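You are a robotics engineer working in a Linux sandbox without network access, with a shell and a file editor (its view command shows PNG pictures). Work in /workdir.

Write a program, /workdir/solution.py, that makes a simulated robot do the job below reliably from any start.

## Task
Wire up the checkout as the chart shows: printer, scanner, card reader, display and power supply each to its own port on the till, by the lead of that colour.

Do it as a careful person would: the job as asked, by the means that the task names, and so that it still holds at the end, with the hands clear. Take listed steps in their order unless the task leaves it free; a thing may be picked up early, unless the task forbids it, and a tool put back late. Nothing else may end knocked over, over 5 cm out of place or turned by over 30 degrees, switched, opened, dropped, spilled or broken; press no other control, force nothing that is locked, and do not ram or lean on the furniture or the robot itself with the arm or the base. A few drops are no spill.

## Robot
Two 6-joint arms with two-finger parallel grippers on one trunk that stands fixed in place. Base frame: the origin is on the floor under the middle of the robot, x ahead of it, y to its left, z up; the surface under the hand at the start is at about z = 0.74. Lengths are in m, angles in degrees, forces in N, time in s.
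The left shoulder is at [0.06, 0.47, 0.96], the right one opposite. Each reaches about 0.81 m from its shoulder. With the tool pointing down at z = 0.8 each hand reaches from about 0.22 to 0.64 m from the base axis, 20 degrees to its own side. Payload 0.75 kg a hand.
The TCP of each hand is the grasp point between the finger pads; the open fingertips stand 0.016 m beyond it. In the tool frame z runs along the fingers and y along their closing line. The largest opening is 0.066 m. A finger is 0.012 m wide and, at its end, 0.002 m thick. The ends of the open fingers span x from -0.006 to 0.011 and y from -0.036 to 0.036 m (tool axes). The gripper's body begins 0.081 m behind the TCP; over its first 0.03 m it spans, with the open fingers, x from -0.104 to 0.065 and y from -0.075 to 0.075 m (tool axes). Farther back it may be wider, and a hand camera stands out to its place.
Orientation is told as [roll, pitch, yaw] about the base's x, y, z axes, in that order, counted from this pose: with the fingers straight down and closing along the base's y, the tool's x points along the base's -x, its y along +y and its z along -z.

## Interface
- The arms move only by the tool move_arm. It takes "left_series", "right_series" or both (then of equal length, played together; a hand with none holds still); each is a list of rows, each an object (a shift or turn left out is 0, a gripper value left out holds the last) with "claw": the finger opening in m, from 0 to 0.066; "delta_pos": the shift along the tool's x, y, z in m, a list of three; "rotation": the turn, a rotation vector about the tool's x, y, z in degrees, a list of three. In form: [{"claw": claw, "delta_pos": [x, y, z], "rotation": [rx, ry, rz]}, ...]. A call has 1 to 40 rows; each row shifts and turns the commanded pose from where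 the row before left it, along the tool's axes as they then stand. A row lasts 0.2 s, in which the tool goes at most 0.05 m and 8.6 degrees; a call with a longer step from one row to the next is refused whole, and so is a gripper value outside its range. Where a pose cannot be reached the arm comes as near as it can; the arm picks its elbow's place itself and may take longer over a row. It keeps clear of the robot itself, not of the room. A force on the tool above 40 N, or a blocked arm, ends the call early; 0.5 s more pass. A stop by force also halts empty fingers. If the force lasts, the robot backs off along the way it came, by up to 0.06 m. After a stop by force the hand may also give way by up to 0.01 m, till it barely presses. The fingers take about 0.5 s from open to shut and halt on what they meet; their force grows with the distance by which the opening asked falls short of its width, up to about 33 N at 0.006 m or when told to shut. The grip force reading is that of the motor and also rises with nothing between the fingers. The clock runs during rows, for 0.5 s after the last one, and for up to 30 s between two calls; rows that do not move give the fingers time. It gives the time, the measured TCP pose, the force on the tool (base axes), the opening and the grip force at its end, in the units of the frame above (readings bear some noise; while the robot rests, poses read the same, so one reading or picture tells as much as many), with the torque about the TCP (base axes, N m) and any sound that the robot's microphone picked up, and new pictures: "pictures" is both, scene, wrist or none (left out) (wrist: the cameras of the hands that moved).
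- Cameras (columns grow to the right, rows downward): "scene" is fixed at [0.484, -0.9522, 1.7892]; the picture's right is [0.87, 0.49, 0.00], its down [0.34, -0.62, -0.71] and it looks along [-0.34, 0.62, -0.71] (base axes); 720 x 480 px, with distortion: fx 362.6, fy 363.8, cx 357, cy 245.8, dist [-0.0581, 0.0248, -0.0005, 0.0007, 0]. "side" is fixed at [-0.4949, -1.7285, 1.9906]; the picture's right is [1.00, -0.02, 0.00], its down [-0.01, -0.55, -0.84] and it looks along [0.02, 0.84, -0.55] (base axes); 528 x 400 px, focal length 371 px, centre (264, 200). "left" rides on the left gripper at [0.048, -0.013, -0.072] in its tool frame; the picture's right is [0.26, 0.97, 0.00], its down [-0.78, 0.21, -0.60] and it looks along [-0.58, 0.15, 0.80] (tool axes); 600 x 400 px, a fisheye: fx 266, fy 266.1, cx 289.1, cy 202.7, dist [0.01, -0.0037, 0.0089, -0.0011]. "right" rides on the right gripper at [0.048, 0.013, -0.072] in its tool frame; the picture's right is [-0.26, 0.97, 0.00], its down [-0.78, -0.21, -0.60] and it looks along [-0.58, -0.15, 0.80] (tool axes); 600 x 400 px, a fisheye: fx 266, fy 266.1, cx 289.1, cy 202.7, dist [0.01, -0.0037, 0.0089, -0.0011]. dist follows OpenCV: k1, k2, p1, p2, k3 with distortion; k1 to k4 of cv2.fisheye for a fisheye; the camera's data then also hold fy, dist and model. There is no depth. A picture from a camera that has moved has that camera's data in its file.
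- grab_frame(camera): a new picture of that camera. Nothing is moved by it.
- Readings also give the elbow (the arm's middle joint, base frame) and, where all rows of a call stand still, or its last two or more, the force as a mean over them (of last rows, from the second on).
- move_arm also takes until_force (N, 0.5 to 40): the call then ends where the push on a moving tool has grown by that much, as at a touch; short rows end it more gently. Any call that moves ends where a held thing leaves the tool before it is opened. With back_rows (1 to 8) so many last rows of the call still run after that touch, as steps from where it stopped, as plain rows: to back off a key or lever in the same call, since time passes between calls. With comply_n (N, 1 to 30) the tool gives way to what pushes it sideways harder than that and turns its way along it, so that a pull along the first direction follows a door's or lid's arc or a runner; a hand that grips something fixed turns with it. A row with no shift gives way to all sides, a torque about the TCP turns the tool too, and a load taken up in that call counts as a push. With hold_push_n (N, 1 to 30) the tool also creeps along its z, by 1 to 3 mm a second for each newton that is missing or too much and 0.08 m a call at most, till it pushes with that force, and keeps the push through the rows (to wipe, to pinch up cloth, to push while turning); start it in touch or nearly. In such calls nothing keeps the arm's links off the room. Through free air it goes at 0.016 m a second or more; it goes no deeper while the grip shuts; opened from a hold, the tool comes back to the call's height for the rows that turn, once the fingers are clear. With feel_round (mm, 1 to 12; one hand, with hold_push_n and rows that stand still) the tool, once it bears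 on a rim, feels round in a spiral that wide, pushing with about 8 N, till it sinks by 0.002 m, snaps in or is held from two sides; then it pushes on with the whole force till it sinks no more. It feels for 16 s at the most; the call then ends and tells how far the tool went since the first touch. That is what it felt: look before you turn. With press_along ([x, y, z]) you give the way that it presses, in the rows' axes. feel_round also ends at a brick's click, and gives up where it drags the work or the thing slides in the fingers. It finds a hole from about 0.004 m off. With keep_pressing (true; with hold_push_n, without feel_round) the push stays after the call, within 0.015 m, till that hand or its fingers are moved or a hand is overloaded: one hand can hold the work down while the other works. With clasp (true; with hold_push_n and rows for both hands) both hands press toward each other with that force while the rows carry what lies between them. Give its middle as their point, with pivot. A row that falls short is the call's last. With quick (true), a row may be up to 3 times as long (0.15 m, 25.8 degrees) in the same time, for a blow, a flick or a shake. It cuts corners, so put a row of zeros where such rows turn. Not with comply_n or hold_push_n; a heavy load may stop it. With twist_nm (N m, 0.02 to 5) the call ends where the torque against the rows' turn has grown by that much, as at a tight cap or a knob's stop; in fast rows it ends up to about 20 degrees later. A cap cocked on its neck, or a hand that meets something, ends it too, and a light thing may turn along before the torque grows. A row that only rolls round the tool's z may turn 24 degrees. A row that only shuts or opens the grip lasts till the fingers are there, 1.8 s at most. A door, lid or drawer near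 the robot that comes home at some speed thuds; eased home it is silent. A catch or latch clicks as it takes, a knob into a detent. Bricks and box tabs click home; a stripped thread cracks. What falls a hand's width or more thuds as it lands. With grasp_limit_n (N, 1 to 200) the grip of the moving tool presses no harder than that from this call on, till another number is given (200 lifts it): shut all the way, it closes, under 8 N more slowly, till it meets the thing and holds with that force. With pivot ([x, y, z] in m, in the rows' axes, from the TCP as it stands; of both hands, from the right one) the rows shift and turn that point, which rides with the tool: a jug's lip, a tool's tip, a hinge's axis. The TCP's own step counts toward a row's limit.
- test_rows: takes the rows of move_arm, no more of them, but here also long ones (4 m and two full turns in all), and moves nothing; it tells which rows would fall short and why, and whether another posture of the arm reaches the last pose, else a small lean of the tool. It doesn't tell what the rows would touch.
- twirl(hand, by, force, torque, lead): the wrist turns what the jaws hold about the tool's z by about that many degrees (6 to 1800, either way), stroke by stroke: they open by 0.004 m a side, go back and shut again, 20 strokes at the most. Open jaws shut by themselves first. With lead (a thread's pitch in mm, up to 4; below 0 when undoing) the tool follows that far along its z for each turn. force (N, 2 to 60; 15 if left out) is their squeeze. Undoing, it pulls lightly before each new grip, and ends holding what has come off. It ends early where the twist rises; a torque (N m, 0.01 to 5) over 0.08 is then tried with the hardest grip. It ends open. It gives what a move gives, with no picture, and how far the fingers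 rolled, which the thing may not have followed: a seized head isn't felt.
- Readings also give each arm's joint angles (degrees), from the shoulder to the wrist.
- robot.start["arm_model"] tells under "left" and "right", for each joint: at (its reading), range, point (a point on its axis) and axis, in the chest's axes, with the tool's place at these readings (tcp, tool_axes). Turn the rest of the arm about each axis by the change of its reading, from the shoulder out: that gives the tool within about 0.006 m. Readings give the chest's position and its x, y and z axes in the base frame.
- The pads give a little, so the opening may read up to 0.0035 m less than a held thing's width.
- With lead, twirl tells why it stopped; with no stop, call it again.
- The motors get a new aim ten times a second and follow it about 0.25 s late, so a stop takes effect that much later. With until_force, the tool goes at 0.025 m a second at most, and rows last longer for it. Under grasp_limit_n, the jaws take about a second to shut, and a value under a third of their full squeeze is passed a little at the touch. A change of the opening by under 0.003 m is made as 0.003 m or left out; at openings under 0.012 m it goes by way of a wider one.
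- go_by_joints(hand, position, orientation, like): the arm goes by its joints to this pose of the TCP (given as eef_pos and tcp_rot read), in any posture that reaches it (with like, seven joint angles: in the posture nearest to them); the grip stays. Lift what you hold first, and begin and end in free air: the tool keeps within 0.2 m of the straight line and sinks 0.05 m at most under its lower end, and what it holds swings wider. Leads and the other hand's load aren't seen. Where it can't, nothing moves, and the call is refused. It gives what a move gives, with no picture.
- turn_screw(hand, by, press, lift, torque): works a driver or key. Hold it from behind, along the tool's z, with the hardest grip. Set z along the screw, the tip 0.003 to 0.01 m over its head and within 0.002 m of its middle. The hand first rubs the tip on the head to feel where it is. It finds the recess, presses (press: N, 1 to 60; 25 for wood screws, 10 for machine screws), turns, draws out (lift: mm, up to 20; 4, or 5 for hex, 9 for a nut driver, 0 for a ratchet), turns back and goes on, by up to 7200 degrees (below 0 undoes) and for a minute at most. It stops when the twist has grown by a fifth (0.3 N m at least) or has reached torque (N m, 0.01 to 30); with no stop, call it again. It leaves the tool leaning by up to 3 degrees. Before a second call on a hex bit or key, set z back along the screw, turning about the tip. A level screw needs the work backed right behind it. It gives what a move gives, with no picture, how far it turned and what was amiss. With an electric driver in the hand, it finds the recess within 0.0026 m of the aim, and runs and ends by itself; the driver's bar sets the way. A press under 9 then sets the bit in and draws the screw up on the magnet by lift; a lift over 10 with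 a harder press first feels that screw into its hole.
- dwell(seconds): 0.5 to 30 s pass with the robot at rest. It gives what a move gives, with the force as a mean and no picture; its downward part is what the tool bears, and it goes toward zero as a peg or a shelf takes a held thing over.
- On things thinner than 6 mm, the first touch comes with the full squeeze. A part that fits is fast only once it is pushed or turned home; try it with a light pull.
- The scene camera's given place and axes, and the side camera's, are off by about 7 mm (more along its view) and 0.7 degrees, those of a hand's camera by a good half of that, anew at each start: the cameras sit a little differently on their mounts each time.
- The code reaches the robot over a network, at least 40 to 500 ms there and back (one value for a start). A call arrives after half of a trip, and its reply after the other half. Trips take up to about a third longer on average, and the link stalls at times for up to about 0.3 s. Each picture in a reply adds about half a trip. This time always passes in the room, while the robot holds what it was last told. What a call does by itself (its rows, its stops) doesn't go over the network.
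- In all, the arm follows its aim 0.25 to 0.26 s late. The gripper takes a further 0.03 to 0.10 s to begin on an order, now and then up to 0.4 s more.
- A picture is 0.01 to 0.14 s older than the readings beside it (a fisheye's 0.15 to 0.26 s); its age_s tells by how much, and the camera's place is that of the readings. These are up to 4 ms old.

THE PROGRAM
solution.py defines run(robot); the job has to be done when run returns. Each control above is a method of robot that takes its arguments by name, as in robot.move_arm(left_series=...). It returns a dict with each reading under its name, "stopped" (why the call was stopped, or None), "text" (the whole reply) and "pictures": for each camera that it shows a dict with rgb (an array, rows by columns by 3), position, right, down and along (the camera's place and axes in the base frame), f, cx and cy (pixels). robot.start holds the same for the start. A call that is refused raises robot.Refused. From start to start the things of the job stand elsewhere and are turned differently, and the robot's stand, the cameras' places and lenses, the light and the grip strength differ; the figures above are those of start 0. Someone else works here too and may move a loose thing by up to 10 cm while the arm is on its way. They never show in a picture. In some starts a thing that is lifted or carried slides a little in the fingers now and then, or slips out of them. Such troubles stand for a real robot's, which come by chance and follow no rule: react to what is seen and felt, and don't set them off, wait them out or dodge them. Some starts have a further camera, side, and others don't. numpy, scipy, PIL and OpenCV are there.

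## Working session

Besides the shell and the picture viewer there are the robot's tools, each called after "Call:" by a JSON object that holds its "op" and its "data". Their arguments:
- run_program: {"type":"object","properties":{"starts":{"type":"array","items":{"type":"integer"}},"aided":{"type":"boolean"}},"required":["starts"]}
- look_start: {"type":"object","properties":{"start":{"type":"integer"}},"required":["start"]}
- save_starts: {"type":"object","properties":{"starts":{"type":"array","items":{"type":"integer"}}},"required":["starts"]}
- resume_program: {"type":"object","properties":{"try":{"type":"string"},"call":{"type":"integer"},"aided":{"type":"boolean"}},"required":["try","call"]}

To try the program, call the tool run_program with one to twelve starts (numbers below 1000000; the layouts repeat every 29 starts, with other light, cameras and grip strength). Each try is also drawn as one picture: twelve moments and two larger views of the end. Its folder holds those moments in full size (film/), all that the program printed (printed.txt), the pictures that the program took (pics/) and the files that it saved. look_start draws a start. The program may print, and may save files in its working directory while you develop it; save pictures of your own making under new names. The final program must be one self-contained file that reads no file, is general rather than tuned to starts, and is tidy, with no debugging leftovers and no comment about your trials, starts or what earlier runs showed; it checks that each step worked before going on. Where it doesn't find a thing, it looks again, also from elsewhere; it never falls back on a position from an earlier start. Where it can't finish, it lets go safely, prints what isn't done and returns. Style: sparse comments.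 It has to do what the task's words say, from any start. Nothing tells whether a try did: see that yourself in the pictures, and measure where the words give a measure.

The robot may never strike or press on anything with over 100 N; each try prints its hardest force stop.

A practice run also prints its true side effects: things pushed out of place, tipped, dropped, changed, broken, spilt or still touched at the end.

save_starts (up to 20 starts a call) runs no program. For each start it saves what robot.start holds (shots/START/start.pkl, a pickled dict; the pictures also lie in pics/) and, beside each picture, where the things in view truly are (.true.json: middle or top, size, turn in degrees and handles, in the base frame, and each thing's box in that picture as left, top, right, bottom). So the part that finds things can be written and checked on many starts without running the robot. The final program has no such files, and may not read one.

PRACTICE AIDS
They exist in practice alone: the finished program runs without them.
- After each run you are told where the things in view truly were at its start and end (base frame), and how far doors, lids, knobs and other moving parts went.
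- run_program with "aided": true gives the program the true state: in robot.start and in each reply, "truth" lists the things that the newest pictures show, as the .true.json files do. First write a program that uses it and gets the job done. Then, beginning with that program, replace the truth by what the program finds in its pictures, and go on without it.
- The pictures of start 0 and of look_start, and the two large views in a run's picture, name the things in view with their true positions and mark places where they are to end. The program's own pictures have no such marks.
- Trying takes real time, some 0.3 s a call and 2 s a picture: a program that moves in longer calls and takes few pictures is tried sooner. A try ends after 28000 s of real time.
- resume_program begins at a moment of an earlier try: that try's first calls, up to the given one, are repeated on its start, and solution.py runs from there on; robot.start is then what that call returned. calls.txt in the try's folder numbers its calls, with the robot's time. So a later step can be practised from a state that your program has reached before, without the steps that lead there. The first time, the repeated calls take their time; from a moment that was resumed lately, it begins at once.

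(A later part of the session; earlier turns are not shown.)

```bash
cd /workdir && ls && ls src && wc -l src/* && cat build.sh && cat src/a_geom.py src/b_view.py
```

```text
__pycache__
aid.py
an11.py
an13.py
an13b.py
an13c.py
an9.py
arm1.py
arm2.py
arm3.py
arm4.py
arm5.py
ba.py
ba2.py
ba3.pkl
ba3.py
ba_views.pkl
base.py
bias.py
build.sh
bx.py
cal_finger.py
cal_mask.py
core.py
e1.py
e2.py
ev.pkl
ev.py
ev2.py
evv.py
geo.py
hv.py
hv2.py
k1.py
k2.py
k3.py
kin.py
lag1.py
lag2.py
lag3.py
lay.py
lk.py
mont.py
mos.py
mounts.pkl
pics
pl1.py
pl2.py
pl3.py
plot.py
poses.pkl
rec.py
row.py
rowS.npy
runs
s1.py
s2.py
s3.py
sba.py
sba2.py
shots
solution.py
src
src_v1
src_v2
start0
t1.py
tp.py
tr.py
ts.py
tune.py
v
vis.py
vw.py
x1.py
x2.py
x3.py
x4.py
xlib.py
a_geom.py
b_view.py
c_row.py
c_zplug.py
d_arm.py
d_find.py
e_job.py
  150 src/a_geom.py
  124 src/b_view.py
  126 src/c_row.py
  152 src/c_zplug.py
  207 src/d_arm.py
  105 src/d_find.py
  415 src/e_job.py
 1279 total
#!/bin/bash
cd /workdir; cat src/[a-z]_*.py "$@" > solution.py; cat src/[a-z]_*.py > core.py; echo "TRACE=[]" >> core.py; python -m py_compile solution.py
"""Wires up the checkout: each lead is found, taken by its plugs and pushed into its two sockets.

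All places are kept in the frame of the row of devices: its origin is on the table below the till's
middle port, x goes into the devices, y to the left and z up. The hand cameras measure that frame.
"""
from collections import namedtuple
from itertools import combinations, product

import cv2
import numpy as np
from scipy.optimize import least_squares
from scipy.spatial import ConvexHull
from scipy.spatial.transform import Rotation

MM, DEG = 1e-3, np.pi / 180
UNIT = np.array([MM] * 3 + [DEG] * 3)
DOWN = np.diag([-1.0, 1.0, -1.0])


# ---- Geometry ----

def frame(rotation=np.eye(3), position=(0, 0, 0)):
    pose = np.eye(4)
    pose[:3, :3], pose[:3, 3] = rotation, position
    return pose


def shift(x=0, y=0, z=0):
    return frame(position=(x, y, z))


def rot_x(a):
    c, s = np.cos(a), np.sin(a)
    return np.array([[1, 0, 0], [0, c, -s], [0, s, c]])


def rot_y(a):
    c, s = np.cos(a), np.sin(a)
    return np.array([[c, 0, s], [0, 1, 0], [-s, 0, c]])


def rot_z(a):
    c, s = np.cos(a), np.sin(a)
    return np.array([[c, -s, 0], [s, c, 0], [0, 0, 1]])


def twist(v):
    return frame(cv2.Rodrigues(np.array(v[3:6], float))[0], v[:3])


def untwist(pose):
    return np.r_[pose[:3, 3], Rotation.from_matrix(pose[:3, :3]).as_rotvec()]


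def inv(pose):
    return frame(pose[:3, :3].T, -pose[:3, :3].T @ pose[:3, 3])


def apply(pose, points):
    return np.asarray(points) @ pose[:3, :3].T + pose[:3, 3]


def unit(v):
    return v / (np.linalg.norm(v, axis=-1, keepdims=True) + 1e-12)


def orthonormal(columns):
    u, _, vt = np.linalg.svd(np.array(columns, float).T)
    return u @ vt


def hand_pose(position, pitch=0, yaw=0, lean=0):
    return frame(rot_z(yaw * DEG) @ rot_x(lean * DEG) @ rot_y(pitch * DEG) @ DOWN, position)


def hand_angles(pose):
    """The pitch, yaw and lean of hand_pose."""
    return Rotation.from_matrix(pose[:3, :3] @ DOWN).as_euler('ZXY', degrees=True)[[2, 0, 1]]


def heading(pose):
    return np.arctan2(pose[1, 0], pose[0, 0]) / DEG


def wrap(degrees):
    return (degrees + 180) % 360 - 180


def between(a, b, u):
    turn = untwist(inv(a) @ b) * [0, 0, 0, u, u, u]
    return frame((a @ twist(turn))[:3, :3], a[:3, 3] + u * (b[:3, 3] - a[:3, 3]))


def lattice(*axes):
    return np.stack(np.meshgrid(*axes), -1).reshape(-1, len(axes))


def linearise(f, n):
    r = f(np.zeros(n))
    return r, np.stack([(f(step) - r) / 1e-3 for step in np.eye(n) * 1e-3], 1)


# ---- Kinematics (base frame; side is +1 for the left arm, -1 for the right) ----

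UPPER_ARM, FOREARM, HAND = np.array([0.0596, 0, 0.3]), 0.3, 0.1998
LIMITS = np.array([[-175, -104, 2, -175, -105, -175], [175, 70, 178, 175, 126, 175]]) * DEG


def chain(side, q):
    """The tool's pose, and a point on each joint's axis with the axis."""
    shoulder = np.array([0.06, 0.47 * side, 0.96])
    r1 = rot_z(-side * q[0])
    r3 = r1 @ rot_y(q[1] + q[2])
    r4 = r3 @ rot_z(-side * q[3])
    r6 = r4 @ rot_y(q[4]) @ rot_z(-side * q[5])
    elbow = shoulder + r1 @ rot_y(q[1]) @ UPPER_ARM
    wrist = elbow + r3[:, 2] * FOREARM
    axes = [[0, 0, -side], r1[:, 1], r1[:, 1], -side * r3[:, 2], r4[:, 1], -side * r6[:, 2]]
    return frame(r6, wrist + r6[:, 2] * HAND), np.array([shoulder] * 2 + [elbow] + [wrist] * 3), np.array(axes)


def forward(side, q):
    return chain(side, q)[0]


def inverse(side, pose):
    """Joint angles for a pose; beyond its reach the arm is stretched toward it."""
    w = pose[:3, 3] - pose[:3, 2] * HAND - [0.06, 0.47 * side, 0.96]
    upper, bend = np.linalg.norm(UPPER_ARM), np.arctan2(UPPER_ARM[0], UPPER_ARM[2])
    elbow = np.arccos(np.clip((w @ w - upper ** 2 - FOREARM ** 2) / (2 * upper * FOREARM), -1, 1))
    azimuth = np.arctan2(w[1], w[0])
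    q2 = np.arctan2(np.hypot(w[0], w[1]), w[2]) - bend
    q2 -= np.arctan2(FOREARM * np.sin(elbow), upper + FOREARM * np.cos(elbow))
    m = (rot_z(azimuth) @ rot_y(q2 + elbow + bend)).T @ pose[:3, :3]
    return np.array([-side * azimuth, q2, elbow + bend, -side * np.arctan2(m[1, 2], m[0, 2]),
                     np.arccos(np.clip(m[2, 2], -1, 1)), -side * np.arctan2(m[2, 1], -m[2, 0])])


def jacobian(side, q, point):
    _, on_axis, axes = chain(side, q)
    return np.vstack([np.cross(axes, point - on_axis).T, axes.T])


def weight_torques(side, q):
    tool, on_axis, axes = chain(side, q)
    shoulder, elbow, wrist = on_axis[1:4]
    links = [(0.8, 0.3 * shoulder + 0.7 * elbow, 2), (0.7, 0.4 * elbow + 0.6 * wrist, 3),
             (0.65, wrist + 0.09 * tool[:3, 2] - 0.013 * tool[:3, 0], 6)]
    return sum(np.sum(np.cross(at - on_axis, [0, 0, -9.81 * mass]) * axes, 1) * (np.arange(6) < joints)
               for mass, at, joints in links)


# ---- Pictures ----

def sample(image, uv):
    grid = uv.astype(np.float32).reshape(uv.shape[0], -1, 2)
    values = cv2.remap(image, grid, None, cv2.INTER_LINEAR, borderMode=cv2.BORDER_REPLICATE)
    return values.reshape(uv.shape[:-1] + image.shape[2:])


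def blocked(planes, eye, rays, margin=0.0):
    """Which segments from eye to eye + ray pass through the convex solid with these planes."""
    slope = rays @ planes[:, :3].T
    at = (margin - planes[:, :3] @ eye - planes[:, 3]) / np.where(np.abs(slope) < 1e-12, 1e-12, slope)
    return np.where(slope < 0, at, 0).max(-1, initial=0) < np.where(slope > 0, at, 1).min(-1, initial=1)


# One finger in the tool frame (mm), with y counted from its pad.
BLADE = [(-0.65, 0, 15.3), (9, 0, 15.3), (8.6, 1.5, 16), (-0.65, 1.5, 15.3), (-26.1, 7, -54),
         (18, 21.8, -30), (18, 5, -30), (-24, 27, -54), (15, 7, -54)]
KNUCKLE = [(x, y, z) for y in (8, 29) for x, z in ((18, -32), (25, -39), (27, -50), (19, -90), (-24, -90), (-24, -52))]
FINGER = [ConvexHull(np.array(part) * MM).equations for part in (BLADE, KNUCKLE)]
FINGER_EDGES = [((-0.65, -0.09, 15.2), (-26.1, 6.98, -54), (-1, -1, 0), np.linspace(0.03, 0.9, 24)),
                ((-0.65, -0.09, 15.2), (11, 0.08, 15.47), (0, -1, 1), np.linspace(0.2, 0.8, 5)),
                ((8.6, 0.96, 17.5), (18, 21.75, -30), (1, 1, 1), np.linspace(0.04, 0.6, 16))]


def best_peak(rise, steps, reach, trust=1.0):
    """The place and height of each row's best peak, favouring the middle."""
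    a, b, c = rise[:, :-2], rise[:, 1:-1], rise[:, 2:]
    height = ((b >= a) & (b >= c)) * b * trust
    pick = np.arange(len(rise)), np.argmax(height * np.exp(-0.5 * (steps / reach) ** 2), 1)
    a, b, c = a[pick], b[pick], c[pick]
    return steps[pick[1]] + 0.5 * np.clip(0.5 * (a - c) / np.minimum(a - 2 * b + c, -1e-6), -1, 1), height[pick]


class Edges:
    """Points on edges, each with the edge's direction, its outward normal and the sign of its contrast."""

    def __init__(self, rows):
        self.at, self.along, self.out, self.sign = (np.array(column, float) for column in zip(*rows))


class View:
    """A hand camera's picture with the arm's state; camera is its pose in the row's frame."""

    def __init__(self, picture, arm):
        self.rgb = cv2.GaussianBlur(picture['rgb'].astype(np.float32), (0, 0), 0.7)
        self.grey, self.relative = self.rgb.mean(2), None
        self.focal = np.array([picture['f'], picture['fy']])
        self.centre = np.array([picture['cx'], picture['cy']])
        self.lens = picture['dist']
        self.arm, self.q, self.reading, self.opening = arm, arm.q, arm.reading, arm.opening
        self.camera = arm.pose() @ arm.mount

    def pixels(self, points):
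        radius = np.hypot(points[..., 0], points[..., 1]) + 1e-12
        angle = np.arctan2(radius, points[..., 2])
        a2, k = angle * angle, self.lens
        bent = angle * (1 + a2 * (k[0] + a2 * (k[1] + a2 * (k[2] + a2 * k[3]))))
        return points[..., :2] * (bent / radius)[..., None] * self.focal + self.centre

    def framed(self, uv, margin=6):
        inside = (uv > margin).all(-1) & (uv < np.array(self.grey.shape[::-1]) - 1 - margin).all(-1)
        return inside & (np.linalg.norm(uv - self.centre, axis=-1) < 290)

    def sees(self, points, margin=1.2 * MM):
        """Which points (camera frame) are in the picture and not behind a finger."""
        seen = self.framed(self.pixels(points))
        rays = points @ self.arm.mount[:3, :3].T
        for mirror in ([1, 1, 1], [1, -1, 1]):
            for part in FINGER:
                seen &= ~blocked(part, self.arm.mount[:3, 3] * mirror - [0, self.opening / 2, 0], rays * mirror, margin)
        return seen

    def across(self, edges, pose, reach):
        """For a model at pose (camera frame): its pixels, normals, search lines, their steps, and pixels per mm."""
        uv = self.pixels(apply(pose, edges.at))
        along = unit(self.pixels(apply(pose, edges.at + 1e-4 * edges.along)) - uv)
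        normal = along[:, ::-1] * [1, -1]
        scale = np.sum(normal * (self.pixels(apply(pose, edges.at + MM * edges.out)) - uv), 1)
        normal *= np.sign(scale)[:, None]
        steps = np.arange(-reach, reach + 0.01, 0.5)
        grid = uv[:, None, None] + steps[:, None, None] * normal[:, None, None] + [[-1], [0], [1]] * along[:, None, None]
        return uv, normal, grid, steps, np.abs(scale)

    def find_edges(self, edges, pose, reach):
        """Where the model's edges are found in the picture, their normals, strengths and pixels per mm."""
        uv, normal, grid, steps, scale = self.across(edges, pose, reach + 1)
        profile = sample(self.grey, grid).mean(2)
        offset, strength = best_peak((profile[:, 2:] - profile[:, :-2]) * edges.sign[:, None], steps[2:-2], reach)
        return uv + offset[:, None] * normal, normal, strength, scale

    def misfit(self, points, found, normal):
        return np.sum((self.pixels(points) - found) * normal, 1)


def robust_fit(residuals, x, spread, scale):
    """Gauss-Newton steps with Cauchy weights and a prior about zero. Gives x, the misfits and their information."""
    for _ in range(4):
        r, jac = linearise(lambda d: residuals(x + d), len(x))
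        weighted = jac.T / (scale ** 2 + r ** 2)
        x = x - np.linalg.solve(weighted @ jac + np.diag(spread ** -2.0), weighted @ r + x / spread ** 2)
    return x, residuals(x), weighted @ jac


def fit_mount(views, guess):
    """The camera's true place on the hand, from the outlines of the fingers."""
    models = [Edges([((np.add(a, np.subtract(b, a) * u) * MM + [0, view.opening / 2, 0]) * mirror,
                      unit(np.subtract(b, a)) * mirror, np.multiply(out, mirror), 1)
                     for mirror in ([1, 1, 1], [1, -1, 1]) for a, b, out, us in FINGER_EDGES for u in us])
              for view in views]
    x = np.zeros(6)
    for reach in (30, 20, 12, 8, 5, 3, 3):
        found = []
        for view, edges in zip(views, models):
            uv, normal, strength, _ = view.find_edges(edges, inv(guess @ twist(x * UNIT)), reach)
            far_side = (edges.at[:, 1] * guess[1, 3] > 0) & (edges.out[:, 0] <= 0) & (view.opening < 0.03)
            use = (strength > 8) & view.framed(uv) & ~far_side
            found.append((view, edges.at[use], uv[use], normal[use]))
        x, r, _ = robust_fit(lambda x: np.concatenate([view.misfit(apply(inv(guess @ twist(x * UNIT)), at), uv, normal)
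                                                       for view, at, uv, normal in found]),
                             x, np.array([2.5, 2.5, 5, 0.3, 0.3, 0.3]), max(reach / 10, 0.3))
    return guess @ twist(x * UNIT), np.sum(np.abs(r) < 0.5) / sum(len(edges.at) for edges in models)
```

```bash
cd /workdir && cat src/c_row.py src/c_zplug.py
```

```text
# ---- The row of devices ----

# The sockets from left to right (printer, scanner, the till's five, card reader, display, power supply),
# each with the lead that the chart gives it.
SOCKET_Y = np.array([345, 195, 90, 45, 0, -45, -90, -185, -290, -385]) * MM
SOCKET_LEAD = ['grey', 'red', 'grey', 'red', 'blue', 'yellow', 'black', 'blue', 'yellow', 'black']
SOCKET_Z = 40 * MM
PALE_DEVICES = (0, 8)
HOLE = {'grey': (6.72, 2.88), 'red': (6.72, 2.88), 'blue': (6.62, 4.53), 'yellow': (7.63, 2.88), 'black': (3.06, 3.06)}
DARK_FEET = ((195, 33), (0, 118), (-185, 35), (-385, 28))


def row_edges():
    rows = []
    for k, y in enumerate(SOCKET_Y / MM):
        plate, (a, b) = 1 if k in PALE_DEVICES else -1, HOLE[SOCKET_LEAD[k]]
        for s in (1, -1):
            rows += [((0, y + u, 40.1 + 9.65 * s), (0, 1, 0), (0, 0, s), plate) for u in np.linspace(-12, 12, 7)]
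            rows += [((0, y + 15.1 * s, 40 + u), (0, 0, 1), (0, s, 0), plate) for u in (-6, -2, 2, 6)]
            if a > b:
                rows += [((0, y + u * a, 40 + b * s), (0, 1, 0), (0, 0, s), 1) for u in (-0.45, 0, 0.45)]
                rows += [((0, y + a * s, 40), (0, 0, 1), (0, s, 0), 1)]
            else:
                rows += [((0, y + a * s * c, 40 + a * s * n), (0, -n, c), (0, s * c, s * n), 1)
                         for c, n in ((1, 0), (0.707, 0.707), (0, 1), (-0.707, 0.707))]
    for y, half in DARK_FEET:
        rows += [((1.6, y + u, 1), (0, 1, 0), (0, 0, -1), 1) for u in np.linspace(6 - half, half - 6, half // 5)]
    return Edges([(np.array(at) * MM, *rest) for at, *rest in rows])


ROW = row_edges()


def track_row(view, camera, spread, reaches, hidden=None):
    """Refines the camera's pose on the row's edges. Gives it, its information, and the edges met and looked for."""
    x = np.zeros(6)
    for reach in reaches:
        to_camera = inv(camera @ twist(x * UNIT))
        uv, normal, strength, scale = view.find_edges(ROW, to_camera, reach)
        visible = view.sees(apply(to_camera, ROW.at)) & (scale > 0.55)
        if hidden:
            visible &= ~hidden(apply(to_camera, ROW.at))
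        use = visible & (strength > 3)
        if use.sum() < 12:
            return camera, np.zeros((6, 6)), 0, max(visible.sum(), 1)
        x, r, information = robust_fit(
            lambda x: view.misfit(apply(inv(camera @ twist(x * UNIT)), ROW.at[use]), uv[use], normal[use]),
            x, spread, max(reach / 8, 0.25))
    return camera @ twist(x * UNIT), information, np.sum(np.abs(r) < 0.6), visible.sum()


def search_row(view, camera, span):
    """The shift of the camera, within span (mm), at which the row's edges show best."""
    use = view.sees(apply(inv(camera), ROW.at))
    if use.sum() < 12:
        return camera
    axes = [np.arange(-s, s + 0.1, step) * MM for s, step in zip(span, (3, 1.5, 1.5))]
    shifts = np.stack(np.meshgrid(*axes), -1).reshape(-1, 1, 3)
    a, b = (sample(view.grey, view.pixels(apply(inv(camera), ROW.at[use] + s * ROW.out[use] - shifts)))
            for s in (1.3 * MM, -1.3 * MM))
    score = np.tanh((a - b) * ROW.sign[use] / (0.15 * (a + b) + 2)).sum(1)
    return shift(*shifts[score.argmax(), 0]) @ camera


def plate_peaks(view):
    """Likely socket plates: their (y, z) on the assumed front of the row, their pixels and their scores."""
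    y, z = np.meshgrid(view.camera[1, 3] + 0.3 - np.arange(600) * MM, 0.12 - np.arange(170) * MM)
    points = apply(inv(view.camera), np.stack([0 * y, y, z], -1))
    uv = view.pixels(points)
    image = np.log(sample(view.grey, uv) + 8)
    best = np.full(image.shape, -1, np.float32)
    for size in (0.68, 0.76, 0.85, 0.95, 1.07, 1.2, 1.35, 1.5):
        a, b = int(21 * size), int(15 * size)
        u, v = np.abs(np.meshgrid(np.arange(-a, a + 1) / size, np.arange(-b, b + 1) / size))
        plate = cv2.GaussianBlur(((u < 15) & (v < 10)) - 0.7 * ((u < 5.5) & (v < 2.8)), (0, 0), 1)
        padded = cv2.copyMakeBorder(image, b, b, a, a, cv2.BORDER_REPLICATE)
        best = np.maximum(best, cv2.matchTemplate(padded, plate.astype(np.float32), cv2.TM_CCOEFF_NORMED))
    window = np.ones((15, 25))
    best[cv2.erode(view.sees(points).astype(np.uint8), window) == 0] = -1
    i, j = np.nonzero((best == cv2.dilate(best, window)) & (best > 0.5))
    top = np.argsort(-best[i, j])[:14]
    i, j = i[top], j[top]
    return np.c_[y[i, j], z[i, j]], uv[i, j], best[i, j]


def lock_row(view):
    """The camera's pose from the plates in a picture of the till, when the row's place is only roughly known."""
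    places, uv, scores = plate_peaks(view)
    places = places - [view.camera[1, 3], 0]
    matches = {}
    for three in combinations(np.argsort(-places[:, 0]), 3):
        y, z = places[list(three)].T
        gaps = -np.diff(y)
        if gaps.min() < 0.025 or gaps.max() > 0.075 or abs(z[1] - np.interp(-y[1], -y[::2], z[::2])) > 0.003:
            continue
        for first in (2, 3, 4):
            pairs = dict(zip(range(first, first + 3), three))
            for grown in (0.06, 0.11, 0.16):
                known, (y, z) = SOCKET_Y[list(pairs)], places[list(pairs.values())].T
                terms = np.vstack([np.c_[known, np.ones(len(y)), -known * y], [0, 0, 0.0015]])
                h = np.linalg.lstsq(terms, np.r_[y, 0], rcond=None)[0]
                want_y = (h[0] * SOCKET_Y + h[1]) / (1 + h[2] * SOCKET_Y)
                want_z = np.c_[want_y, np.ones(10)] @ np.linalg.lstsq(np.c_[y, np.ones(len(y))], z, rcond=None)[0]
                for k in set(range(10)) - set(pairs) - set(PALE_DEVICES):
                    gap = np.abs(known - SOCKET_Y[k]).min()
                    off = np.hypot(places[:, 0] - want_y[k], 1.5 * (places[:, 1] - want_z[k]))
                    if gap < grown and off.min() < 0.003 + 0.1 * gap:
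                        pairs[k] = off.argmin()
            matches[tuple(sorted(pairs.items()))] = scores[list(pairs.values())].sum()
    best = None, 0
    for pairs in sorted(matches, key=matches.get)[-3:]:
        sockets, peaks = np.array(pairs).T
        points = np.c_[0 * sockets, SOCKET_Y[sockets], SOCKET_Z + 0 * sockets]
        start = view.camera[:3, 3] * [1, 0, 1] + [0, np.mean(SOCKET_Y[sockets] - places[peaks, 0]), 0]

        def camera(x):
            return frame((twist(x) @ view.camera)[:3, :3], start + x[:3])

        fit = least_squares(lambda x: np.r_[(view.pixels(apply(inv(camera(x)), points)) - uv[peaks]).ravel(),
                                            x / [0.05, 0.1, 0.008, 0.07, 0.06, 0.08]], np.zeros(6))
        pose, _, met, sought = track_row(view, camera(fit.x), np.array([15.0] * 3 + [4] * 3), (4, 3, 2))
        if met > max(best[1], 0.75 * sought, 110):
            best = pose, met
    return best[0]


# ---- Plugs ----

# In mm: the body's length, half width, half height and corner radius; the nose's length, half width and
# half height; the strain relief's length and end radii. A plug's frame sits at the foot of its nose, x forward.
SHAPES = {'grey': (30.3, 8.55, 5.05, 2.9, 8.8, 6.15, 1.1, 10, 4.2, 2.8),
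          'red': (30.3, 8.58, 5.05, 2.9, 8.8, 6.15, 1.1, 10, 4.2, 2.8),
          'blue': (29.9, 7.5, 6.45, 2.5, 12.1, 5.95, 3.95, 10, 4.2, 2.8),
          'yellow': (30, 10.7, 5.55, 2.45, 8.6, 7.15, 1.5, 10, 4.2, 2.8),
          'black': (29.7, 5.8, 6, 2.3, 9.7, 2.6, 2.6, 10, 4.2, 2.8)}


def box_planes(centre, half):
    return np.c_[np.vstack([np.eye(3), -np.eye(3)]), np.r_[-np.add(centre, half), np.subtract(centre, half)]]


def box_outline(centre, half, radius, eye, counts):
    """Rows of (point, direction, normal) on the outline of a rounded box as seen from eye."""
    inner, rows = np.subtract(half, radius), []
    for axis, along in enumerate(np.eye(3)):
        others = [k for k in range(3) if k != axis]
        for signs in ((1, 1), (1, -1), (-1, 1), (-1, -1)):
            middle = np.array(centre, float)
            middle[others] += inner[others] * signs
            out = unit(np.cross(along, middle - eye))
            out *= np.sign(out[others] @ signs)
            if (out[others] * signs >= 0).all():
                rows += [(middle + radius * out + along * inner[axis] * ((2 * k + 1) / counts[axis] - 1) * 0.95, along, out)
                         for k in range(counts[axis])]
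    return rows


class Shape:
    def __init__(self, colour, sizes):
        self.colour = colour
        self.length, self.half_width, self.half_height, self.radius, self.nose, *rest = np.array(sizes) * MM
        self.nose_half, self.relief, self.relief_radii = rest[:2], rest[2], rest[3:]
        self.centre, self.half = (-self.length / 2, 0, 0), np.array([self.length / 2, self.half_width, self.half_height])
        self.body = box_planes(self.centre, self.half)
        self.whole = box_planes((-0.018, 0, 0), self.half + [0.014, 0.002, 0.002])

    def outline(self, eye):
        """The plug's outline as seen from eye; the sign is -1 on the plastic and 0 on the metal."""
        body = box_outline(self.centre, self.half, self.radius, eye, (12, 8, 3))
        round_nose = self.nose_half[0] == self.nose_half[1]
        nose = box_outline((self.nose / 2, 0, 0), (self.nose / 2, *self.nose_half), 0.999 * self.nose_half[0] * round_nose,
                           eye, (3, 1, 0) if round_nose else (4, 6, 1))
        relief = []
        for u in np.linspace(0.15, 0.85, 5):
            middle = np.array([-self.length - u * self.relief, 0, 0])
            out = unit(np.cross([1, 0, 0], middle - eye))
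            relief += [(middle + s * out * np.interp(u, (0, 1), self.relief_radii), (1, 0, 0), s * out) for s in (1, -1)]
        edges = Edges([(*row, -1) for row in body + relief] + [(*row, 0) for row in nose])
        part = np.repeat([0, 1, 2], [len(body), len(relief), len(nose)])
        rays = edges.at - eye
        cone = box_planes((-self.length - self.relief, 0, 0), (self.relief, 3.6 * MM, 3 * MM))
        edges.clear = ~np.choose(part, [blocked(cone, eye, 2 * rays), blocked(self.body, eye, 2 * rays, 0.3 * MM),
                                        blocked(self.body, eye, 2 * rays, 0.1 * MM)])
        return edges


PLUGS = {colour: Shape(colour, sizes) for colour, sizes in SHAPES.items()}
TABLE_EDGE = -0.265
TABLE = lattice(np.arange(TABLE_EDGE + 0.01, -0.015, 0.006), np.arange(-0.55, 0.6, 0.006), [0])


def table_colour(view):
    """The bare table's colour at each pixel, as a smooth field that is fitted where the table shows."""
    points = apply(inv(view.camera), TABLE)
    points = points[view.sees(points, 3 * MM) & (np.linalg.norm(points, axis=1) < 0.12 + 1.2 * view.camera[2, 3])]
    if len(points) < 20:
        return np.full(3, view.grey.mean(), np.float32)

    def terms(uv):
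        u, v = np.moveaxis(uv - middle, -1, 0) / 200
        return np.stack([1 + 0 * u, u, v, u * u, u * v, v * v], -1)

    uv = view.pixels(points)
    middle, logs = uv.mean(0), np.log(sample(view.rgb, uv[:, None])[:, 0] + 1)
    fit = np.vstack([np.median(logs, 0), np.zeros((5, 3))])
    for bright, tinted in ((0.2, 0.04), (0.1, 0.02), (0.07, 0.015), (0.07, 0.015)):
        off = logs - terms(uv) @ fit
        weight = 1 / (1 + (off.mean(1) / bright) ** 2 + (off.std(1) / tinted) ** 2) ** 2
        weighted = terms(uv).T * weight
        fit = np.linalg.solve(weighted @ terms(uv) + np.diag([0, 1, 1, 2, 2, 2]), weighted @ logs)
    height, width = view.grey.shape
    grid = lattice(np.linspace(10, width - 10, 30), np.linspace(10, height - 10, 20)).clip(uv.min(0), uv.max(0))
    return cv2.resize(np.exp(terms(grid) @ fit).reshape(20, 30, 3).astype(np.float32), (width, height))


def likeness(view, colour):
    """How much each pixel looks like a lead of this colour: about 0 for the bare table, 1 for the lead."""
    if view.relative is None:
        view.relative = view.rgb / table_colour(view)
    red, green, blue = np.moveaxis(view.relative, -1, 0)
    value = view.relative.max(-1) + 0.03
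    if colour == 'grey':
        tint = cv2.GaussianBlur((blue - (red + green) / 2) / value / 0.055, (0, 0), 0.7)
        plain = np.clip((value - 0.22) / 0.12, 0, 1) * np.clip(3 - np.abs(red - green) / value / 0.03, 0, 1)
        return np.clip(np.minimum(tint, 4.5 - tint), -0.3, 1.2) * plain
    if colour == 'black':
        return np.clip((0.7 - value) / 0.25, 0, 1) * np.clip(2 - np.ptp(view.relative, axis=-1) / 0.08, 0, 1)
    lead = {'red': red - 1.6 * green, 'yellow': np.minimum(0.8 * red, green) - blue, 'blue': blue - green}[colour]
    return np.clip(lead / value / 0.3, 0, 1)


def plug_edges(view, like, edges, pose, reach, faint):
    """Like View.find_edges, for colour edges at which the likeness falls off outward."""
    uv, normal, grid, steps, _ = view.across(edges, pose, reach + 2)
    colours, alike = sample(view.rgb, grid).mean(2), sample(like, grid).mean(2)
    rise = np.linalg.norm(colours[:, 2:] - colours[:, :-2], axis=-1)
    plastic = edges.sign[:, None] < 0
    if faint:
        rise = np.where(plastic, 0.4 * rise + 60 * (alike[:, :-2] - alike[:, 2:]), rise)
    fall = np.where(plastic, np.clip(2 * (alike[:, :-8] - alike[:, 8:]), 0, 1), 1)
    offset, strength = best_peak(rise[:, 2:-2], steps[4:-4], reach, fall)
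    return uv + offset[:, None] * normal, normal, strength


def track_plug(view, like, shape, pose, spread, reaches=(5, 3, 2)):
    """Refines a plug's pose (camera frame) on its outline. Gives it, and the edges met and looked for."""
    x, middle = np.zeros(6), shift(-shape.length / 2)
    before, after = pose @ middle, inv(middle)
    for reach in reaches:
        pose = before @ twist(x * UNIT) @ after
        edges = shape.outline(inv(pose)[:3, 3])
        uv, normal, strength = plug_edges(view, like, edges, pose, reach, shape.colour == 'grey')
        visible = edges.clear & view.sees(apply(pose, edges.at), 0.2 * MM)
        use = visible & (strength > 4)
        if use.sum() < 12:
            return pose, 0, max(visible.sum(), 1)
        x, r, _ = robust_fit(
            lambda x: view.misfit(apply(before @ twist(x * UNIT) @ after, edges.at[use]), uv[use], normal[use]),
            x, spread, max(reach / 6, 0.4))
    return before @ twist(x * UNIT) @ after, np.sum(np.abs(r) < 0.9), visible.sum()


def search_plug(view, like, shape, pose, shifts, turns):
    """Among turns (twists about its middle) and shifts of a pose (camera frame), where a plug shows best."""
    middle, best = shift(-shape.length / 2), (-np.inf, pose)
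    gap = 2 * np.linalg.norm(pose[:3, 3]) / view.focal[0]
    for turn in turns:
        turned = pose @ middle @ twist(turn) @ inv(middle)
        edges = shape.outline(inv(turned)[:3, 3])
        use = edges.clear & (edges.sign < 0)
        inner, outer = (sample(like, view.pixels(apply(turned, edges.at[use] + s * edges.out[use] + shifts[:, None])))
                        for s in (-gap, gap))
        score = (inner - outer).mean(1)
        if score.max() > best[0]:
            best = score.max(), turned @ shift(*shifts[score.argmax()])
    return best
```

```bash
cd /workdir && cat src/d_arm.py src/d_find.py
```

```text
# ---- The arms ----

COMPLIANCE = np.array([0.8, 0.17, 0.24, 0.7, 0.36, 4]) * DEG
LONGEST_LAG = 0.075

# The devices as boxes: front x, middle y, half width, height.
DEVICES = np.array([(0, 345, 57, 100), (20, 345, 50, 140), (0, 195, 34, 67), (8, 195, 35, 140), (0, 0, 119, 67),
                    (0, -185, 36, 80), (30, -185, 36, 125), (0, -290, 37, 67), (40, -290, 75, 225),
                    (0, -385, 29, 67)]) * MM
FINGER_SKIN = np.vstack([np.linspace(a, b, 6) for line in ([(-1, 2, 15), (-24, 27, -54), (-24, 42, -81)],
                                                           [(9, 2, 16), (18, 22, -30), (27, 29, -45), (19, 42, -81)])
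                         for a, b in zip(line, line[1:])]) * MM
HAND_SKIN = np.array([(30, 52, -81), (-30, 52, -81), (-65, 40, -81), (-104, 35, -81), (-104, 0, -81), (65, 30, -65)]) * MM


def clearance(pose, opening, boxes=DEVICES):
    """How far the hand stays from the boxes."""
    half = np.vstack([FINGER_SKIN + [0, opening / 2, 0], HAND_SKIN])
    x, y, z = apply(pose, np.vstack([half, half * [1, -1, 1]])).T[:, :, None]
    return np.maximum.reduce([boxes[:, 0] - x, np.abs(y - boxes[:, 1]) - boxes[:, 2], z - boxes[:, 3]]).min()


class Trouble(Exception):
    """A step did not work."""


class Arm:
    """One arm. The motors' readings are corrected by what its camera has measured."""

    def __init__(self, robot, name, side, sounds):
        self.robot, self.name, self.side, self.sounds = robot, name, side, sounds
        self.mount = frame(orthonormal([[0.2567 * side, 0.9665, 0], [-0.776, 0.2062 * side, -0.596],
                                        [-0.5761, 0.1529 * side, 0.803]]), [0.0482, -0.0129 * side, -0.0728])
        self.row = shift(0.495, 0.035, 0.74)
        self.zeros, self.flange, self.trim = np.zeros(6), np.eye(4), np.eye(4)
        self.take(robot.start)
        self.command, self.lead = self.reading, np.zeros(6)
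        self.shape = self.held = None

    def take(self, reply):
        turn = Rotation.from_euler('xyz', reply[self.name + '_tcp_rot'], degrees=True).as_matrix()
        self.reading = frame(turn @ DOWN, reply[self.name + '_eef_pos'])
        self.q = np.delete(reply[self.name + '_joint angles'], 2) * DEG
        self.opening = reply[self.name + '_opening']
        self.force = np.array(reply[self.name + '_wrist_force'])
        self.sounds += [sound for sound in ('snap', 'pop') if sound in str(reply.get('heard'))]

    def corrected(self, q, reading, zeros):
        return forward(self.side, q + zeros) @ inv(forward(self.side, q)) @ reading

    def pose(self):
        return inv(self.row) @ self.corrected(self.q, self.reading, self.zeros) @ self.flange @ self.trim

    def joints_for(self, pose):
        return inverse(self.side, self.row @ pose @ inv(self.flange @ self.trim)) - self.zeros

    def margins(self, pose):
        """The room that a pose leaves to the stretched elbow, the straight wrist and the roll's stop; 1 is plenty."""
        q = self.joints_for(pose) / DEG
        return (q[2] - 26) / 25, min((q[4] - 12) / 15, (115 - abs(q[3])) / 20), (168 - abs(q[5])) / 15

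    def ease(self, *poses):
        return min(min(1, *self.margins(pose)) for pose in poses)

    def sag(self, q):
        """How far each joint hangs off its aim, and the half width of its friction's dead band."""
        load = weight_torques(self.side, q)
        hang = load * [0, 0.165, 0.12, 0.6, 0.6, 0]
        band = np.abs(load) * [0, 0.135, 0.17, 0, 0, 0] + [0.12, 0, 0, 0.2, 0.2, 0.1]
        return hang * DEG, band * DEG

    def play(self, rows, **options):
        reply = self.robot.move_arm(**{self.name + '_series': rows}, **options)
        self.take(reply)
        if reply['stopped']:
            self.command = forward(self.side, self.q - self.sag(self.q)[0])
            raise Trouble(reply['stopped'])
        return reply

    def send(self, aims, claw=None):
        """Plays joint aims as rows; long steps are split."""
        rows = []
        for q in aims:
            target = forward(self.side, q)
            step = untwist(inv(self.command) @ target)
            parts = int(max(np.linalg.norm(step[:3]) / 0.048, np.linalg.norm(step[3:]) / (8.3 * DEG))) + 1
            for pose in [between(self.command, target, (i + 1) / parts) for i in range(parts)]:
                step, self.command = untwist(inv(self.command) @ pose), pose
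                rows.append({'delta_pos': step[:3].tolist(), 'rotation': (step[3:] / DEG).tolist()})
        if claw is not None:
            rows[0]['claw'] = float(claw)
        for first in range(0, len(rows), 40):
            self.play(rows[first:first + 40])

    def jump(self, pose):
        """Goes by the joints, through free air; this also fixes the commanded pose."""
        q = self.joints_for(pose)
        target = forward(self.side, q - self.sag(q)[0])
        angles = Rotation.from_matrix(target[:3, :3] @ DOWN).as_euler('xyz', degrees=True)
        self.take(self.robot.go_by_joints(hand=self.name, position=target[:3, 3].tolist(), orientation=angles.tolist(),
                                          like=np.insert(q / DEG, 2, 0).tolist()))
        self.command = target

    def follow(self, poses, claw=None):
        """One row to each pose, leading every joint by its friction, and then letting it rest."""
        aims, way, before = [], np.zeros(6), self.q
        for q in map(self.joints_for, poses):
            hang, band = self.sag(q)
            way = np.clip(way + (q - before) / (0.15 * DEG), -1, 1)
            aims.append(q - hang + way * band)
            before = q
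        self.send(aims + [aims[-1], q - hang], claw)

    def line(self, start, goal, step):
        gap = untwist(inv(start) @ goal)
        count = int(max(np.linalg.norm(gap[:3]) / step, np.linalg.norm(gap[3:]) / (7.5 * DEG))) + 1
        return [between(start, goal, (i + 1) / count) for i in range(count)]

    def move(self, goal, step=0.04, claw=None):
        self.follow(self.line(self.pose(), goal, step), claw)

    def spelled(self, pose):
        """Position and angles of a pose, with the yaw counted the way round that the roll joint takes."""
        q, (pitch, yaw, lean) = self.joints_for(pose), hand_angles(pose)
        rolled = self.side * (q[5] + q[3] * np.cos(q[4]) - q[0]) / DEG
        return np.r_[pose[:3, 3], pitch, rolled + wrap(yaw - rolled), lean]

    def travel(self, goal, step=0.04, claw=None):
        """Goes to goal on a way that is bent to stay in easy reach and clear of the devices."""
        first, last = self.spelled(self.pose()), self.spelled(goal)
        count = int(max(np.linalg.norm((last - first)[:3]) / step, np.linalg.norm((last - first)[3:]) / 7)) + 1
        shoulder = apply(inv(self.row), [0.06, 0.47 * self.side, 0.96])
        room = 0.012 if self.shape is None else 0.035
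        path = []
        for way in np.linspace(first, last, count + 1)[1:-1]:
            for _ in range(60):
                pose = hand_pose(way[:3], *way[3:])
                elbow, wrist, _ = self.margins(pose)
                if elbow < -0.1:
                    way[:2] += 3 * MM * unit(shoulder[:2] - way[:2])
                elif wrist < 0.1 and way[3] < 15:
                    way[3] += 1
                elif clearance(pose, max(self.opening, claw or 0)) < room:
                    way[0] -= 3 * MM
                else:
                    break
            path.append(pose)
        self.follow(path + [goal], claw)

    def pressing_aim(self, pose, point, force):
        q = self.joints_for(pose)
        torques = jacobian(self.side, q, (self.row @ pose @ point)[:3, 3])[:3].T @ self.row[:3, :3] @ force
        return q - self.sag(q)[0] + self.lead + COMPLIANCE * torques

    def advance(self, pose, point, force=(0, 0, 0)):
        """One step to pose, pressing with a point of the hand. The joints keep the lead that they have needed.

        A command far ahead of the hand counts as a blocked arm, so a hard push leans toward the arm's stiff direction.
        """
        force = np.array(force, float)
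        for _ in range(60):
            aim = self.pressing_aim(pose, point, force)
            if np.linalg.norm((forward(self.side, aim) - self.reading)[:3, 3]) < LONGEST_LAG:
                break
            force -= np.sign(force[0]) * np.array([0.1, 0.3 * self.side, 0])
        self.send([aim, aim])
        return force

    def learn(self, pose, gain):
        self.lead += gain * (self.joints_for(pose) - self.joints_for(self.pose()))

    def grip(self, claw):
        self.play([{'claw': float(claw)}])

    def look(self):
        return View(self.play([{}], pictures='wrist')['pictures'][self.name], self)


def calibrate(arms, sightings):
    """Fits the row's place and each arm's true joint zeros to the camera poses that the row has shown."""
    spread = np.r_[50, 100, 2, 3, np.tile([1.2, 0.5, 0.5, 3, 2, 2.5, 0.7, 0.7, 0.8, 0.2, 0.2, 0.1], len(arms))]

    def unpack(x):
        row = frame(rot_z(x[3] * DEG), x[:3] * MM + [0.495, 0.035, 0.74])
        return row, {arm: (part[:6] * DEG, twist(part[6:] * UNIT)) for arm, part in zip(arms, x[4:].reshape(-1, 12))}

    def residuals(x):
        row, parts = unpack(x)
        out = [x / spread]
        for view, weight in sightings:
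            zeros, flange = parts[view.arm]
            camera = view.arm.corrected(view.q, view.reading, zeros) @ flange @ view.arm.mount
            out.append(weight @ (untwist(inv(row @ view.camera) @ camera) / UNIT))
        return np.concatenate(out)

    x = np.zeros(len(spread))
    for step in range(5):
        r, jac = linearise(lambda d: residuals(x + d), len(x))
        misfit = np.sum(r[len(x):].reshape(-1, 6) ** 2, 1)
        weight = np.r_[np.ones(len(x)), np.repeat(1 / (1 + misfit / 20 * (step > 1)), 6)]
        x -= np.linalg.solve(jac.T * weight @ jac, jac.T * weight @ r)
    row, parts = unpack(x)
    for arm in arms:
        arm.row, (arm.zeros, arm.flange), arm.trim = row, parts[arm], np.eye(4)
    return misfit


# ---- Loose plugs and cables ----

CELL = 1.5 * MM
BRIGHT = ('red', 'blue', 'yellow')


def lying(shape, x, y, degrees, on_side=False):
    return frame(rot_z(degrees * DEG) @ rot_x(90 * DEG * on_side), (x, y, shape.half[2 - on_side]))


def on_its_side(plug):
    return bool(abs(plug[2, 2]) < 0.7)


def turned(points, degrees):
    """Level points turned by each of these angles."""
    return (points @ [1, 1j] * np.exp(1j * DEG * np.asarray(degrees))[..., None])[..., None].view(float)


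class Ground:
    """A picture laid flat on the table: where it is in sight, and how much each place looks like each lead."""

    def __init__(self, view, solids):
        self.view, eye = view, view.camera[:3, 3]
        x, y = np.meshgrid(np.arange(TABLE_EDGE - 0.02, 0.05, CELL), eye[1] + np.arange(-0.21, 0.21, CELL))
        self.places, points = np.stack([x, y], -1), np.stack([x, y, 4 * MM + 0 * x], -1)
        in_camera = apply(inv(view.camera), points)
        seen = view.sees(in_camera[::2, ::2]) & (np.linalg.norm(in_camera[::2, ::2], axis=-1) < 0.03 + 1.4 * eye[2])
        for solid in solids:
            seen &= ~blocked(solid, eye, points[::2, ::2] - eye, 1.5 * MM)
        self.seen = cv2.resize(seen.astype(np.float32), x.shape[::-1], interpolation=cv2.INTER_NEAREST)
        self.alike = {colour: likeness(view, colour) for colour in PLUGS}
        self.leads = {colour: sample(like, view.pixels(in_camera)).clip(0, 1) * self.seen for colour, like in self.alike.items()}
        self.leads['black'][(x < TABLE_EDGE) | (y < -0.55)] = 0
        self.leads['grey'] *= (1 - cv2.dilate(self.leads['blue'], np.ones((3, 3)))) * (1 - self.leads['black'])
        self.taken = np.max([np.clip(2 * lead - 0.5, 0, 1) for lead in self.leads.values()], 0)

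    def at(self, image, places, unseen, colour=None):
        """The image's values at places on the table. Given a colour, the bright leads of others hide it too."""
        seen = self.seen * np.min([1 - self.leads[other] for other in BRIGHT if other != colour], 0) if colour else self.seen
        padded = np.pad(image * seen + unseen * (1 - seen), 1, constant_values=unseen)
        return sample(padded, np.atleast_2d((places[..., :2] - self.places[0, 0]) / CELL) + 1)

    def shape_score(self, shape, middles, headings, half_width):
        """How much a body with a tail and bare surroundings shows at each middle (rows) and heading (columns)."""
        def mean(xs, ys, unseen):
            zone = turned(lattice(np.multiply(xs, MM), ys), headings)
            return self.at(self.leads[shape.colour], middles[:, None, None] + zone, unseen, shape.colour).mean(-1)

        inner, outer = half_width - 2 * MM, half_width + np.array([3, 4.5]) * MM
        body = [mean(np.add(x, (-3, 0, 3)), (-inner, 0, inner), 0.45) for x in (-9, 0, 9)]
        flanks = [mean(np.arange(-12, 13, 4), side * outer, 0.3) for side in (1, -1)]
        front = mean((20, 23, 26), np.array([-4, 0, 4]) * MM, 0.2)
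        shoulders = mean((-20, -23, -26), np.array([-6.5, 6.5]) * MM, 0.2)
        tail = mean((-17, -20, -23, -26, -29), [0], 0.6)
        return (0.5 * (np.min(body, 0) + np.mean(body, 0)) - 0.4 * np.min(flanks, 0) - 0.15 * np.max(flanks, 0)
                - 0.35 * front - 0.2 * shoulders + 0.35 * tail)

    def settle(self, shape, plug, span=3, turn=8):
        """Fits a lying plug's outline near this pose. Gives the pose, and the share of the outline that shows."""
        view, like, level = self.view, self.alike[shape.colour], plug[:3, :3].T @ rot_z(heading(plug) * DEG)
        steps = np.arange(-span, span + 0.1) * MM
        _, pose = search_plug(view, like, shape, inv(view.camera) @ plug, lattice(steps, steps, [0]) @ level.T,
                              [np.r_[0, 0, 0, level[:, 2] * a * DEG] for a in np.linspace(-turn, turn, 5)])
        give = 0.15 / view.camera[2, 3]
        spread = np.r_[np.abs(level) @ [3, 3, 0.6 * give], np.abs(level) @ [2 * give, give, 4]]
        pose, met, sought = track_plug(view, like, shape, pose, spread, (3, 2))
        return view.camera @ pose, met / max(sought, 35)

    def features(self, shape, plug):
        view, side = self.view, on_its_side(plug)
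        level = frame(rot_z(heading(plug) * DEG) @ rot_y(-np.arcsin(plug[2, 0])), plug[:3, 3])
        width, height = shape.half[[1 + side, 2 - side]]

        def look(image, xs, ys, z):
            points = apply(inv(view.camera) @ level, np.stack(np.meshgrid(np.multiply(xs, MM), ys, z), -1)[:, :, 0])
            return sample(image, view.pixels(points))

        like, light = self.alike[shape.colour].clip(0, 1), np.log(view.relative.max(-1) + 0.03)
        top = np.arange(-27, -2, 2), np.linspace(-1, 1, 5) * (width - 2.8 * MM), height
        nose = (4, 6, 8), np.array([-1, 0, 1]) * MM, shape.nose_half[1 - side]
        tail = (-33, -36, -39), np.array([-1, 0, 1]) * MM, 2.5 * MM
        return (look(like, *top).mean(), look(light, *top).std(), look(light, *top).mean(), look(like, *nose).mean(),
                look(light, *nose).max() - look(light, *top).mean(), look(like, *tail).mean(), look(light, *tail).mean() - look(light, *top).mean())

    def plugs(self, shape):
        """The plugs of this colour that lie in the picture, each with how well it shows."""
        blob = cv2.GaussianBlur(self.leads[shape.colour], (0, 0), 2.2)
        middles = self.places[(blob > 0.42) & (self.places[..., 0] < 0.03)][:3000]
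        headings, found = np.arange(0, 360, 12), []
        if not len(middles):
            return found
        scores = np.max([self.shape_score(shape, middles, headings, half) for half in shape.half[1:]], 0)
        for _ in range(8):
            i, j = np.unravel_index(scores.argmax(), scores.shape)
            if scores[i, j] < 0.6:
                break
            for side in (False, True)[:1 + (shape.colour != 'black')]:
                plug, share = self.settle(shape, lying(shape, *middles[i], headings[j], side) @ shift(shape.length / 2))
                found.append((plug, share, scores[i, j], *self.features(shape, plug)))
            along, across = np.abs(turned(middles - middles[i], -headings[j])).T
            scores[np.ix_((along < 10 * MM) & (across < 6 * MM), np.abs(wrap(headings - headings[j])) < 50)] = 0
        return found
```

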